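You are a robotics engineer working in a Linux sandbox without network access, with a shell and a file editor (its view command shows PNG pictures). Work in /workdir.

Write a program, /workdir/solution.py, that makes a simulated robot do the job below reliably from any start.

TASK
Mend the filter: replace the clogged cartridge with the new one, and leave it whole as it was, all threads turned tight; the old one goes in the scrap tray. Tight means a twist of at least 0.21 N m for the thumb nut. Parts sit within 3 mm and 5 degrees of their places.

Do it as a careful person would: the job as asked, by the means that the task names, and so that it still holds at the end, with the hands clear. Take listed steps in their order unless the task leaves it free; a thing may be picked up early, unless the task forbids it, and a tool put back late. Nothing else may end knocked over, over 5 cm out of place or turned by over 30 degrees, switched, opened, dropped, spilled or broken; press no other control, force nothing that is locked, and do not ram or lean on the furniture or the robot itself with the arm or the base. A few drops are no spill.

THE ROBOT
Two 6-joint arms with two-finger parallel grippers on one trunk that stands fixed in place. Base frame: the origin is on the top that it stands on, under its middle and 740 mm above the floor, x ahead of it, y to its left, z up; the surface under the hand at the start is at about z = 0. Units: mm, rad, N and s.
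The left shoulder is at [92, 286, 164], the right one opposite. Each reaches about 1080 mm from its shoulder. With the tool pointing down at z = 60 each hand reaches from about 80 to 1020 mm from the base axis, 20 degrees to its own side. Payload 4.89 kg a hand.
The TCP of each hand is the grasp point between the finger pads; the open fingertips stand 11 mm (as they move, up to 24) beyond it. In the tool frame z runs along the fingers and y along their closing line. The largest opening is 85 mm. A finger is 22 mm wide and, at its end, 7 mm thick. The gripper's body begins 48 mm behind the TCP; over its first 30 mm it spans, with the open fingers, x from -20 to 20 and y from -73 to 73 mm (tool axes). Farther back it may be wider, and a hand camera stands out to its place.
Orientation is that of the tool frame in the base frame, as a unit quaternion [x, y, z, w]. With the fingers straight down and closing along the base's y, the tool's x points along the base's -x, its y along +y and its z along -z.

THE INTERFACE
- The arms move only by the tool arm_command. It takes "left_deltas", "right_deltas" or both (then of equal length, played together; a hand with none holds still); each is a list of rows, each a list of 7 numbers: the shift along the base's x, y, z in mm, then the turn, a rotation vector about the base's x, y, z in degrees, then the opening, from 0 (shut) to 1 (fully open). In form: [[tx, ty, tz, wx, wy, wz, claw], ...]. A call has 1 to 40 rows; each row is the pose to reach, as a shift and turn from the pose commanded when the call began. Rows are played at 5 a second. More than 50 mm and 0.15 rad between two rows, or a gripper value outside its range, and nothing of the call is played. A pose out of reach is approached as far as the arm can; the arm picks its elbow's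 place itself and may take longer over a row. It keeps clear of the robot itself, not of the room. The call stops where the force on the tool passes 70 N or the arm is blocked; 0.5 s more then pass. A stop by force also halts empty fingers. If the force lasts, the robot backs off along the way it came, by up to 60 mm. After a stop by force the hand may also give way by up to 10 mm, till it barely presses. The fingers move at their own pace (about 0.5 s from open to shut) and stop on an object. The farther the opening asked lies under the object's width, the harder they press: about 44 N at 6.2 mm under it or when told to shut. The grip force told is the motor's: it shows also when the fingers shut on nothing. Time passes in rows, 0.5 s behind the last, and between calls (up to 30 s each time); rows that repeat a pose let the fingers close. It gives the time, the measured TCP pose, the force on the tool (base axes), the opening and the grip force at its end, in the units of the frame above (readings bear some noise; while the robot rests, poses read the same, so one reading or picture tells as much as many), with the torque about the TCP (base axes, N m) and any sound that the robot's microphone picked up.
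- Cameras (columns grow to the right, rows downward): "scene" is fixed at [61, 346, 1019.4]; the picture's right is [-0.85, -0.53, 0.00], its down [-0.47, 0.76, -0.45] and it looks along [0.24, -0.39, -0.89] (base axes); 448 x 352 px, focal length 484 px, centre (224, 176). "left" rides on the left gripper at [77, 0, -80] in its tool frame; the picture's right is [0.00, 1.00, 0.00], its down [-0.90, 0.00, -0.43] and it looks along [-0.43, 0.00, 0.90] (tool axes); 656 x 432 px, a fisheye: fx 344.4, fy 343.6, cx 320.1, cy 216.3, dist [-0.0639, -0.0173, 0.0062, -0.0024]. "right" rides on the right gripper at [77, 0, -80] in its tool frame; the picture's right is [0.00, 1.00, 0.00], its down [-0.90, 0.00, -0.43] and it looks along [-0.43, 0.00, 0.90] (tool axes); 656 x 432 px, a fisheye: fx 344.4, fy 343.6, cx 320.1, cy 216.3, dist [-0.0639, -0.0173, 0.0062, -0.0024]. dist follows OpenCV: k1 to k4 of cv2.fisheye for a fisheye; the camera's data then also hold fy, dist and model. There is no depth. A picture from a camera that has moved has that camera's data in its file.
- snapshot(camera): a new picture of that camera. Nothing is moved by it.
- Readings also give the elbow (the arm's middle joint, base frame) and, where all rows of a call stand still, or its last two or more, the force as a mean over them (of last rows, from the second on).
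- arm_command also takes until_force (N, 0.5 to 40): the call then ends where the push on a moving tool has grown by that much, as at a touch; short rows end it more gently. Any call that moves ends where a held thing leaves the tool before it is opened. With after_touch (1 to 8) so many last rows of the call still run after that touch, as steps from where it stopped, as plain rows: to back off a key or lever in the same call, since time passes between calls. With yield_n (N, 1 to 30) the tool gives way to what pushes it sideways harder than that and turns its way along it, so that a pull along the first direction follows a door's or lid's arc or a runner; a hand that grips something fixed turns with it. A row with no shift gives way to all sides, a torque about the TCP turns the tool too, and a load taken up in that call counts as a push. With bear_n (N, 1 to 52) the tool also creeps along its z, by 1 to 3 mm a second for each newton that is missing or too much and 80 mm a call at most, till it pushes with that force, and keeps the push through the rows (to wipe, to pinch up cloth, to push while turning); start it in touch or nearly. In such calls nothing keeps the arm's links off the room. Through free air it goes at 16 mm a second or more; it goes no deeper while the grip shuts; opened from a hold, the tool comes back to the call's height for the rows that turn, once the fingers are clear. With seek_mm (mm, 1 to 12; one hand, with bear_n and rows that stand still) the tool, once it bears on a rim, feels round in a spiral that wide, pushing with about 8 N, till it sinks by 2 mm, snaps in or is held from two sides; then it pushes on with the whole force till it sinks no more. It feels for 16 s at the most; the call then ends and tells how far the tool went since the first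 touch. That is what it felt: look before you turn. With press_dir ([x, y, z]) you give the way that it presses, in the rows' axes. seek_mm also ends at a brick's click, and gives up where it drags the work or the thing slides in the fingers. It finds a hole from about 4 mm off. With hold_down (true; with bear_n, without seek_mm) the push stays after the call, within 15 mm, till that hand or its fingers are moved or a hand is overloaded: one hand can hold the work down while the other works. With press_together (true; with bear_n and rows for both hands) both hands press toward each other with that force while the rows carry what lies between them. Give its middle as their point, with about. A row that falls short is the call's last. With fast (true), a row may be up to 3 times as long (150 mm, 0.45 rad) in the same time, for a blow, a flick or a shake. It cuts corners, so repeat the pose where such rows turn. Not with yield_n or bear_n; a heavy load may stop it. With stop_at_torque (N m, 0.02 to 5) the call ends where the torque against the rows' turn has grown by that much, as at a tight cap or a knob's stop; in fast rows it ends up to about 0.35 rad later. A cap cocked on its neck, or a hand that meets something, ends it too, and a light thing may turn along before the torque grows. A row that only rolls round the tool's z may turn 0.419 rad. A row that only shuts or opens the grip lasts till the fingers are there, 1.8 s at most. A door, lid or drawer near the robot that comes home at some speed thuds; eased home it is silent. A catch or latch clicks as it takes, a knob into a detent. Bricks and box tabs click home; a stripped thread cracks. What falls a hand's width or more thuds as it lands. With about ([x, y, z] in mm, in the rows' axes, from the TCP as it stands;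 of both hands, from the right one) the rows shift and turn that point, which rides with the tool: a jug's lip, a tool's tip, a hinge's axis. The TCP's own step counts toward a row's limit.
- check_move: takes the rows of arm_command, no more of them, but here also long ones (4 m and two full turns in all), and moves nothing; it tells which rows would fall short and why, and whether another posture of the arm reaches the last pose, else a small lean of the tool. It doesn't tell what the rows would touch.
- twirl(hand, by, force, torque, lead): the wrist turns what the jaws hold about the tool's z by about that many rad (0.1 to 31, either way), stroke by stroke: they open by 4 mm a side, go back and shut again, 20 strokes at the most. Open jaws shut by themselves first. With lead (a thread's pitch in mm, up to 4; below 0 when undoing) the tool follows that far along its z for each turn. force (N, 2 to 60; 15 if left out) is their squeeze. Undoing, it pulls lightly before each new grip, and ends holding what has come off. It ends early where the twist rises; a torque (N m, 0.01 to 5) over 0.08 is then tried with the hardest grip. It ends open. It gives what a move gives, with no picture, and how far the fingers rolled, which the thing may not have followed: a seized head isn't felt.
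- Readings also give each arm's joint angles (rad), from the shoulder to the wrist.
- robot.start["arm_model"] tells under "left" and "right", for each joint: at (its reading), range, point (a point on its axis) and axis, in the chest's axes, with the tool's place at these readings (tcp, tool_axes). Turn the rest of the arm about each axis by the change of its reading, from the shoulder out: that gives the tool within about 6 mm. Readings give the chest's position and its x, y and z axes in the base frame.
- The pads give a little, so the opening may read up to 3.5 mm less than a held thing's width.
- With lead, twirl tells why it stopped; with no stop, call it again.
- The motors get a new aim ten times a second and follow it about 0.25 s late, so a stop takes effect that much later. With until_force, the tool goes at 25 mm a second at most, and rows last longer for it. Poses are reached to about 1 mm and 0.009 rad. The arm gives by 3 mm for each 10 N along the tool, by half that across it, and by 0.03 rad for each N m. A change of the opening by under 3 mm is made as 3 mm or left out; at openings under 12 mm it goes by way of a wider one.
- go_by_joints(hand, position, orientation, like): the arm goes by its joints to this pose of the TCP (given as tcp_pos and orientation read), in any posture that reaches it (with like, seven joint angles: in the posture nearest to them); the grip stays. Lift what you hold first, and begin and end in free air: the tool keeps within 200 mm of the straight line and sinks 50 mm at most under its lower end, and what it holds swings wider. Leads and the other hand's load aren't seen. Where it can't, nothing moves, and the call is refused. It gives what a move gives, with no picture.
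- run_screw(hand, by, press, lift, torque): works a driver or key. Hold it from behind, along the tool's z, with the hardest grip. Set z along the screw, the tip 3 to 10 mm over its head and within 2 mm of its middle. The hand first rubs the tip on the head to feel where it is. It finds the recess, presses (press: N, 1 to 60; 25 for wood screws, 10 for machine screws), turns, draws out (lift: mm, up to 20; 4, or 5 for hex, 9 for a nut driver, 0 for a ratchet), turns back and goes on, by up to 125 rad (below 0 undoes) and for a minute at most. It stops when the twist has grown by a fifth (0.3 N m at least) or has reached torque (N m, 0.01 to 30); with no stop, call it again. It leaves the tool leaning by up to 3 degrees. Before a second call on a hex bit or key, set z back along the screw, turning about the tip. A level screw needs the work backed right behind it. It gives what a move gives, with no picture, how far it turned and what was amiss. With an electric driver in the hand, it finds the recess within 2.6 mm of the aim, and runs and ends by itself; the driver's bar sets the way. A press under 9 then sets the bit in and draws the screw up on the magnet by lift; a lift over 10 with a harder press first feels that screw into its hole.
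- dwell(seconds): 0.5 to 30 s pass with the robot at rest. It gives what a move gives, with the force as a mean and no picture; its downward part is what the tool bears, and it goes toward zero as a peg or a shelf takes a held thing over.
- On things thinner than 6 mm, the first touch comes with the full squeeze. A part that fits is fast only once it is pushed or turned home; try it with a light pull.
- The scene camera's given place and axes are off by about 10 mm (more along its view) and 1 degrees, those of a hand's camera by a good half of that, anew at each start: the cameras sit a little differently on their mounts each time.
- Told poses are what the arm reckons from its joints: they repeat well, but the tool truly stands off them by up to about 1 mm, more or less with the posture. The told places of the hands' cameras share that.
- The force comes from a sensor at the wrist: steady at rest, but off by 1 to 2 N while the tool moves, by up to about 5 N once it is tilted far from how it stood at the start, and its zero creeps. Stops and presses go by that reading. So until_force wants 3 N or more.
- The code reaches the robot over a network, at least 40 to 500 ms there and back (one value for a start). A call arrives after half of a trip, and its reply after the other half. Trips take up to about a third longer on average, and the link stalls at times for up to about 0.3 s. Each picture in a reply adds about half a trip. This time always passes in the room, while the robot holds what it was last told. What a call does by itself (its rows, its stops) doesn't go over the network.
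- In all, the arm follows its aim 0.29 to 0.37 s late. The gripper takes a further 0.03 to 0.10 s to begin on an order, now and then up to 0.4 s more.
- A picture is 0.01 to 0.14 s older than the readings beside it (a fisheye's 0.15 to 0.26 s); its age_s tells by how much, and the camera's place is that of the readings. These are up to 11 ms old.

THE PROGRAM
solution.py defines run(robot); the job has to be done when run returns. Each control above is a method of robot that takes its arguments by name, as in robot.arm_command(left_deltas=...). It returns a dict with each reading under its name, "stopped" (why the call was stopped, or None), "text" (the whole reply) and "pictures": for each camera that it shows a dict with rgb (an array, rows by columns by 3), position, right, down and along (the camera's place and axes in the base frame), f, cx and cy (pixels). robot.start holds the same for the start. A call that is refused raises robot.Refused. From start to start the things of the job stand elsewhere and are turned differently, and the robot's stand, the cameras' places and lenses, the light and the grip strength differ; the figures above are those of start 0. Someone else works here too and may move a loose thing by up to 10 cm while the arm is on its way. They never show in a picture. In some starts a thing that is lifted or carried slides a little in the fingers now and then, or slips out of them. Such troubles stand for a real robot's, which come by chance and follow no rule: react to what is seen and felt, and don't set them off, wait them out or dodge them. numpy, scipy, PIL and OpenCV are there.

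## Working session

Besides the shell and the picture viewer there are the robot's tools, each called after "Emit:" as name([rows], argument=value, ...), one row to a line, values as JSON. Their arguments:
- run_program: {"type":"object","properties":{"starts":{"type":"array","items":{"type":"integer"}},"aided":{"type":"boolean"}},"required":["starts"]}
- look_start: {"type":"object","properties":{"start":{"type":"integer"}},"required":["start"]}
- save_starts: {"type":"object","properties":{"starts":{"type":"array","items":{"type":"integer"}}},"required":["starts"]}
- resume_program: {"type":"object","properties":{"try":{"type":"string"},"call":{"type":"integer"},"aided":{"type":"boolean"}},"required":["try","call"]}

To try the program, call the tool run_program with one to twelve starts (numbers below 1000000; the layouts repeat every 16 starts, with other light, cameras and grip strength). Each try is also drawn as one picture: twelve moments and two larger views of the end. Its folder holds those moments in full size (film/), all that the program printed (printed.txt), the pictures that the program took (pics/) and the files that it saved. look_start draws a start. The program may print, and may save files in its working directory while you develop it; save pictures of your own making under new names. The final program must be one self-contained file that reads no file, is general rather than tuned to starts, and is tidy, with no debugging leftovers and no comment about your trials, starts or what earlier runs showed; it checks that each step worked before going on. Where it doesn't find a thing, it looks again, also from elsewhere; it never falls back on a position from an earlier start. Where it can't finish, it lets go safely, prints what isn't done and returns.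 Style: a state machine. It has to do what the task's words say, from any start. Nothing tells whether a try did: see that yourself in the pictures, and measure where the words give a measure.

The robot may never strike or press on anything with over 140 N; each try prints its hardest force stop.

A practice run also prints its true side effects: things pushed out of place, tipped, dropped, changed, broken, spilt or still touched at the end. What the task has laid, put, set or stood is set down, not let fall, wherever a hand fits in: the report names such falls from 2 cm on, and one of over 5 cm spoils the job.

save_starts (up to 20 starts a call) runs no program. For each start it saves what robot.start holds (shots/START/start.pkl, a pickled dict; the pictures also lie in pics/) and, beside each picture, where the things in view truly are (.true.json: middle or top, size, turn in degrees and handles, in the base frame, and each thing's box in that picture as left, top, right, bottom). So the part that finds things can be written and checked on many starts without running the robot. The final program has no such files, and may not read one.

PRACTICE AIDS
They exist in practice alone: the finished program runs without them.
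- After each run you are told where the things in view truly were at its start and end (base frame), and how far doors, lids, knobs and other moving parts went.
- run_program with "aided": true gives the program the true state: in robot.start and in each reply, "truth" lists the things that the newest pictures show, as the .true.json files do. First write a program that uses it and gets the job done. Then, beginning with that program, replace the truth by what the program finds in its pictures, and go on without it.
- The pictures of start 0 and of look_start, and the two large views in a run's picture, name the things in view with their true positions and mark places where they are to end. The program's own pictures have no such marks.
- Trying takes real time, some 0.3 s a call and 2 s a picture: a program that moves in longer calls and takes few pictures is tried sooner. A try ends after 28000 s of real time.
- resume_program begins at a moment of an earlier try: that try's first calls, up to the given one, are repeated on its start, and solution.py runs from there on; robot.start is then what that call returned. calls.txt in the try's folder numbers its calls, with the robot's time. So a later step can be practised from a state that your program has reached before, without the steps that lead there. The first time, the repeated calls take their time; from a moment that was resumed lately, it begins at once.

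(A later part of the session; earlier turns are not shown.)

View /tmp/m1.png

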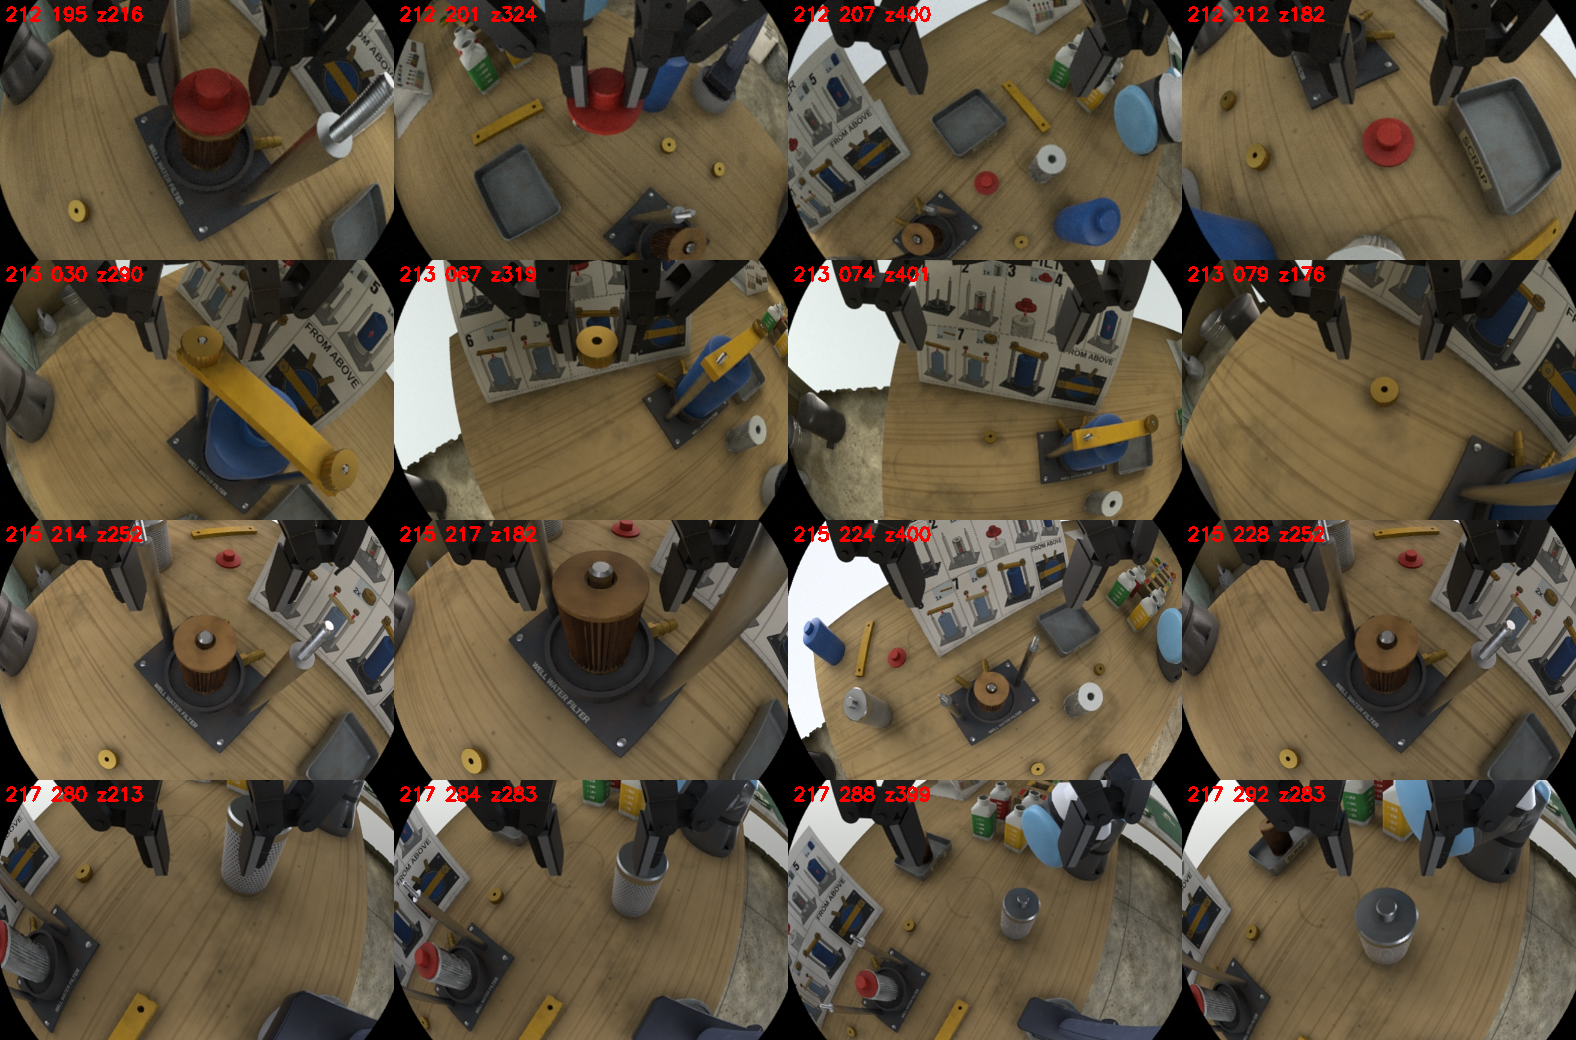

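View /tmp/m2.png

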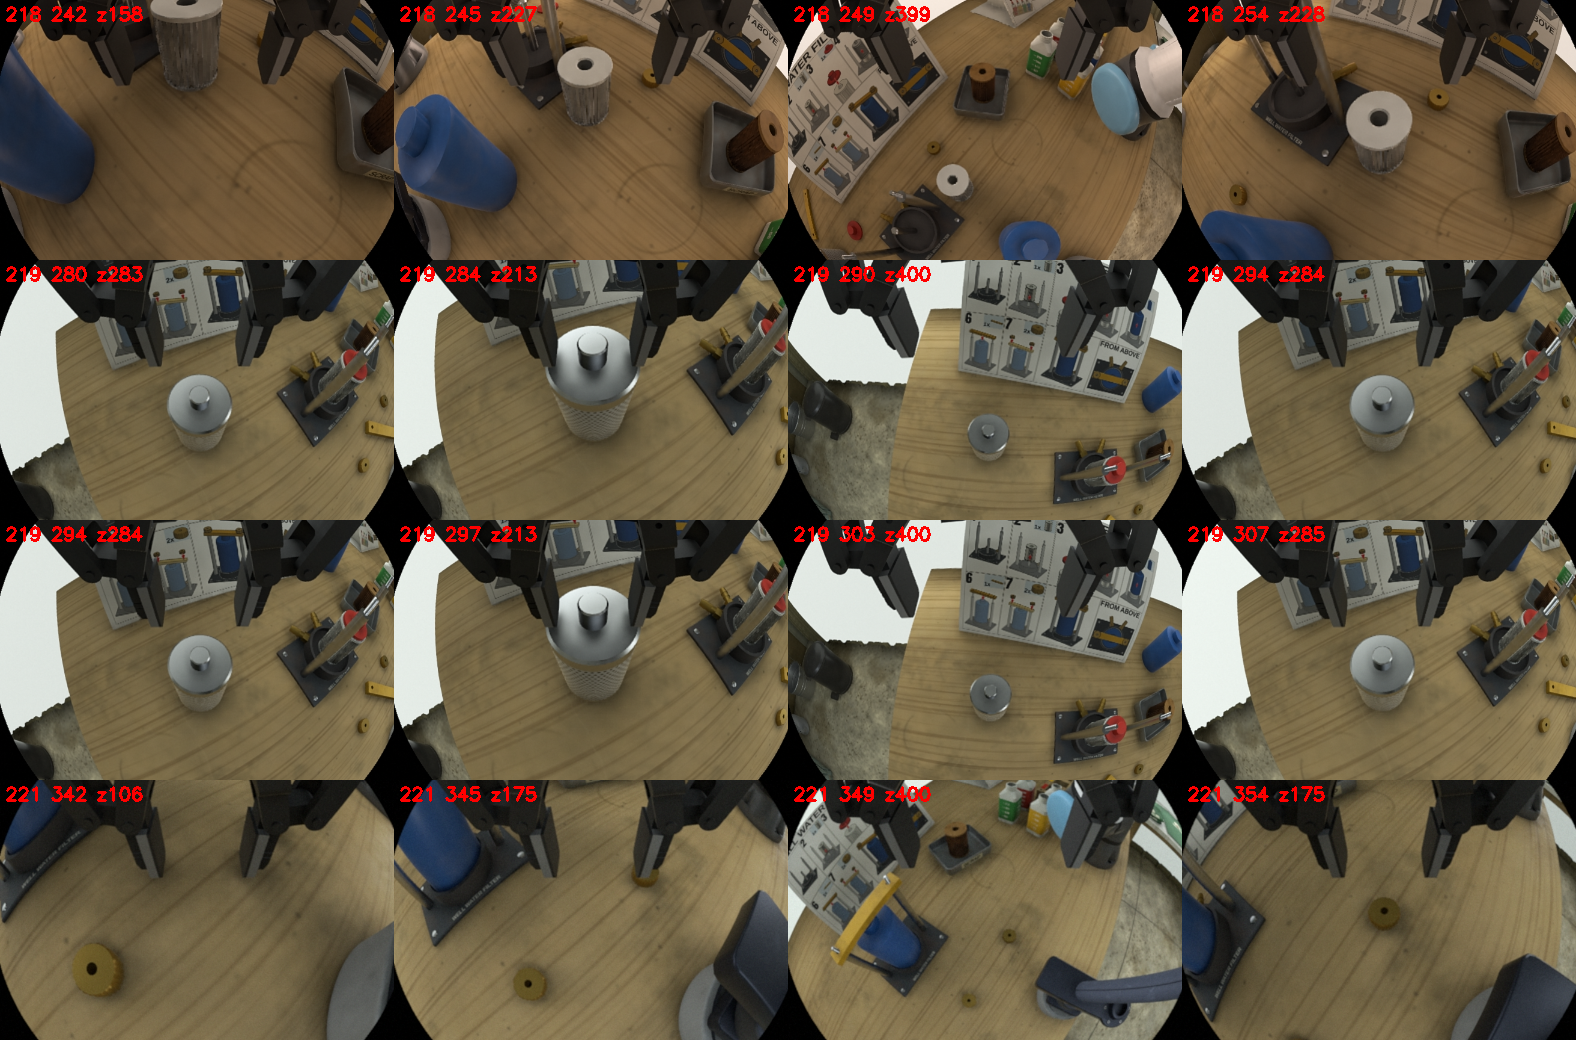

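```bash
cd /workdir; cmp solution.py runs/047_start223/solution.py && echo "same as the tested file"; grep -nE "open\(|pickle|truth|debug|TODO|INJECT|np\.load|imread|imwrite|start [0-9]|trial" solution.py; grep -n "print(" solution.py; awk 'length > 120' solution.py | wc -l
```

```text
same as the tested file
759:    def footprint(self, place, turn):
1447:            if abs(thing.hold.pitch) < 45 and view.bare(thing.footprint(place, turn)) < 0.8:
1448:                self.table.block(thing.footprint(place, turn))
1484:            self.table.block(thing.footprint(place, turn))
1537:        print("The filter is mended." if good else "All steps are done, but the filter doesn't look whole.")
1549:                self.table.block(self.thing.footprint(*self.landing))
1567:                print(f"While drawing back: {trouble}.")
1569:        print(f"Stopped: {stuck if self.states > MOST_STATES else self.troubles[-1]}.")
1571:            print(left)
0
```

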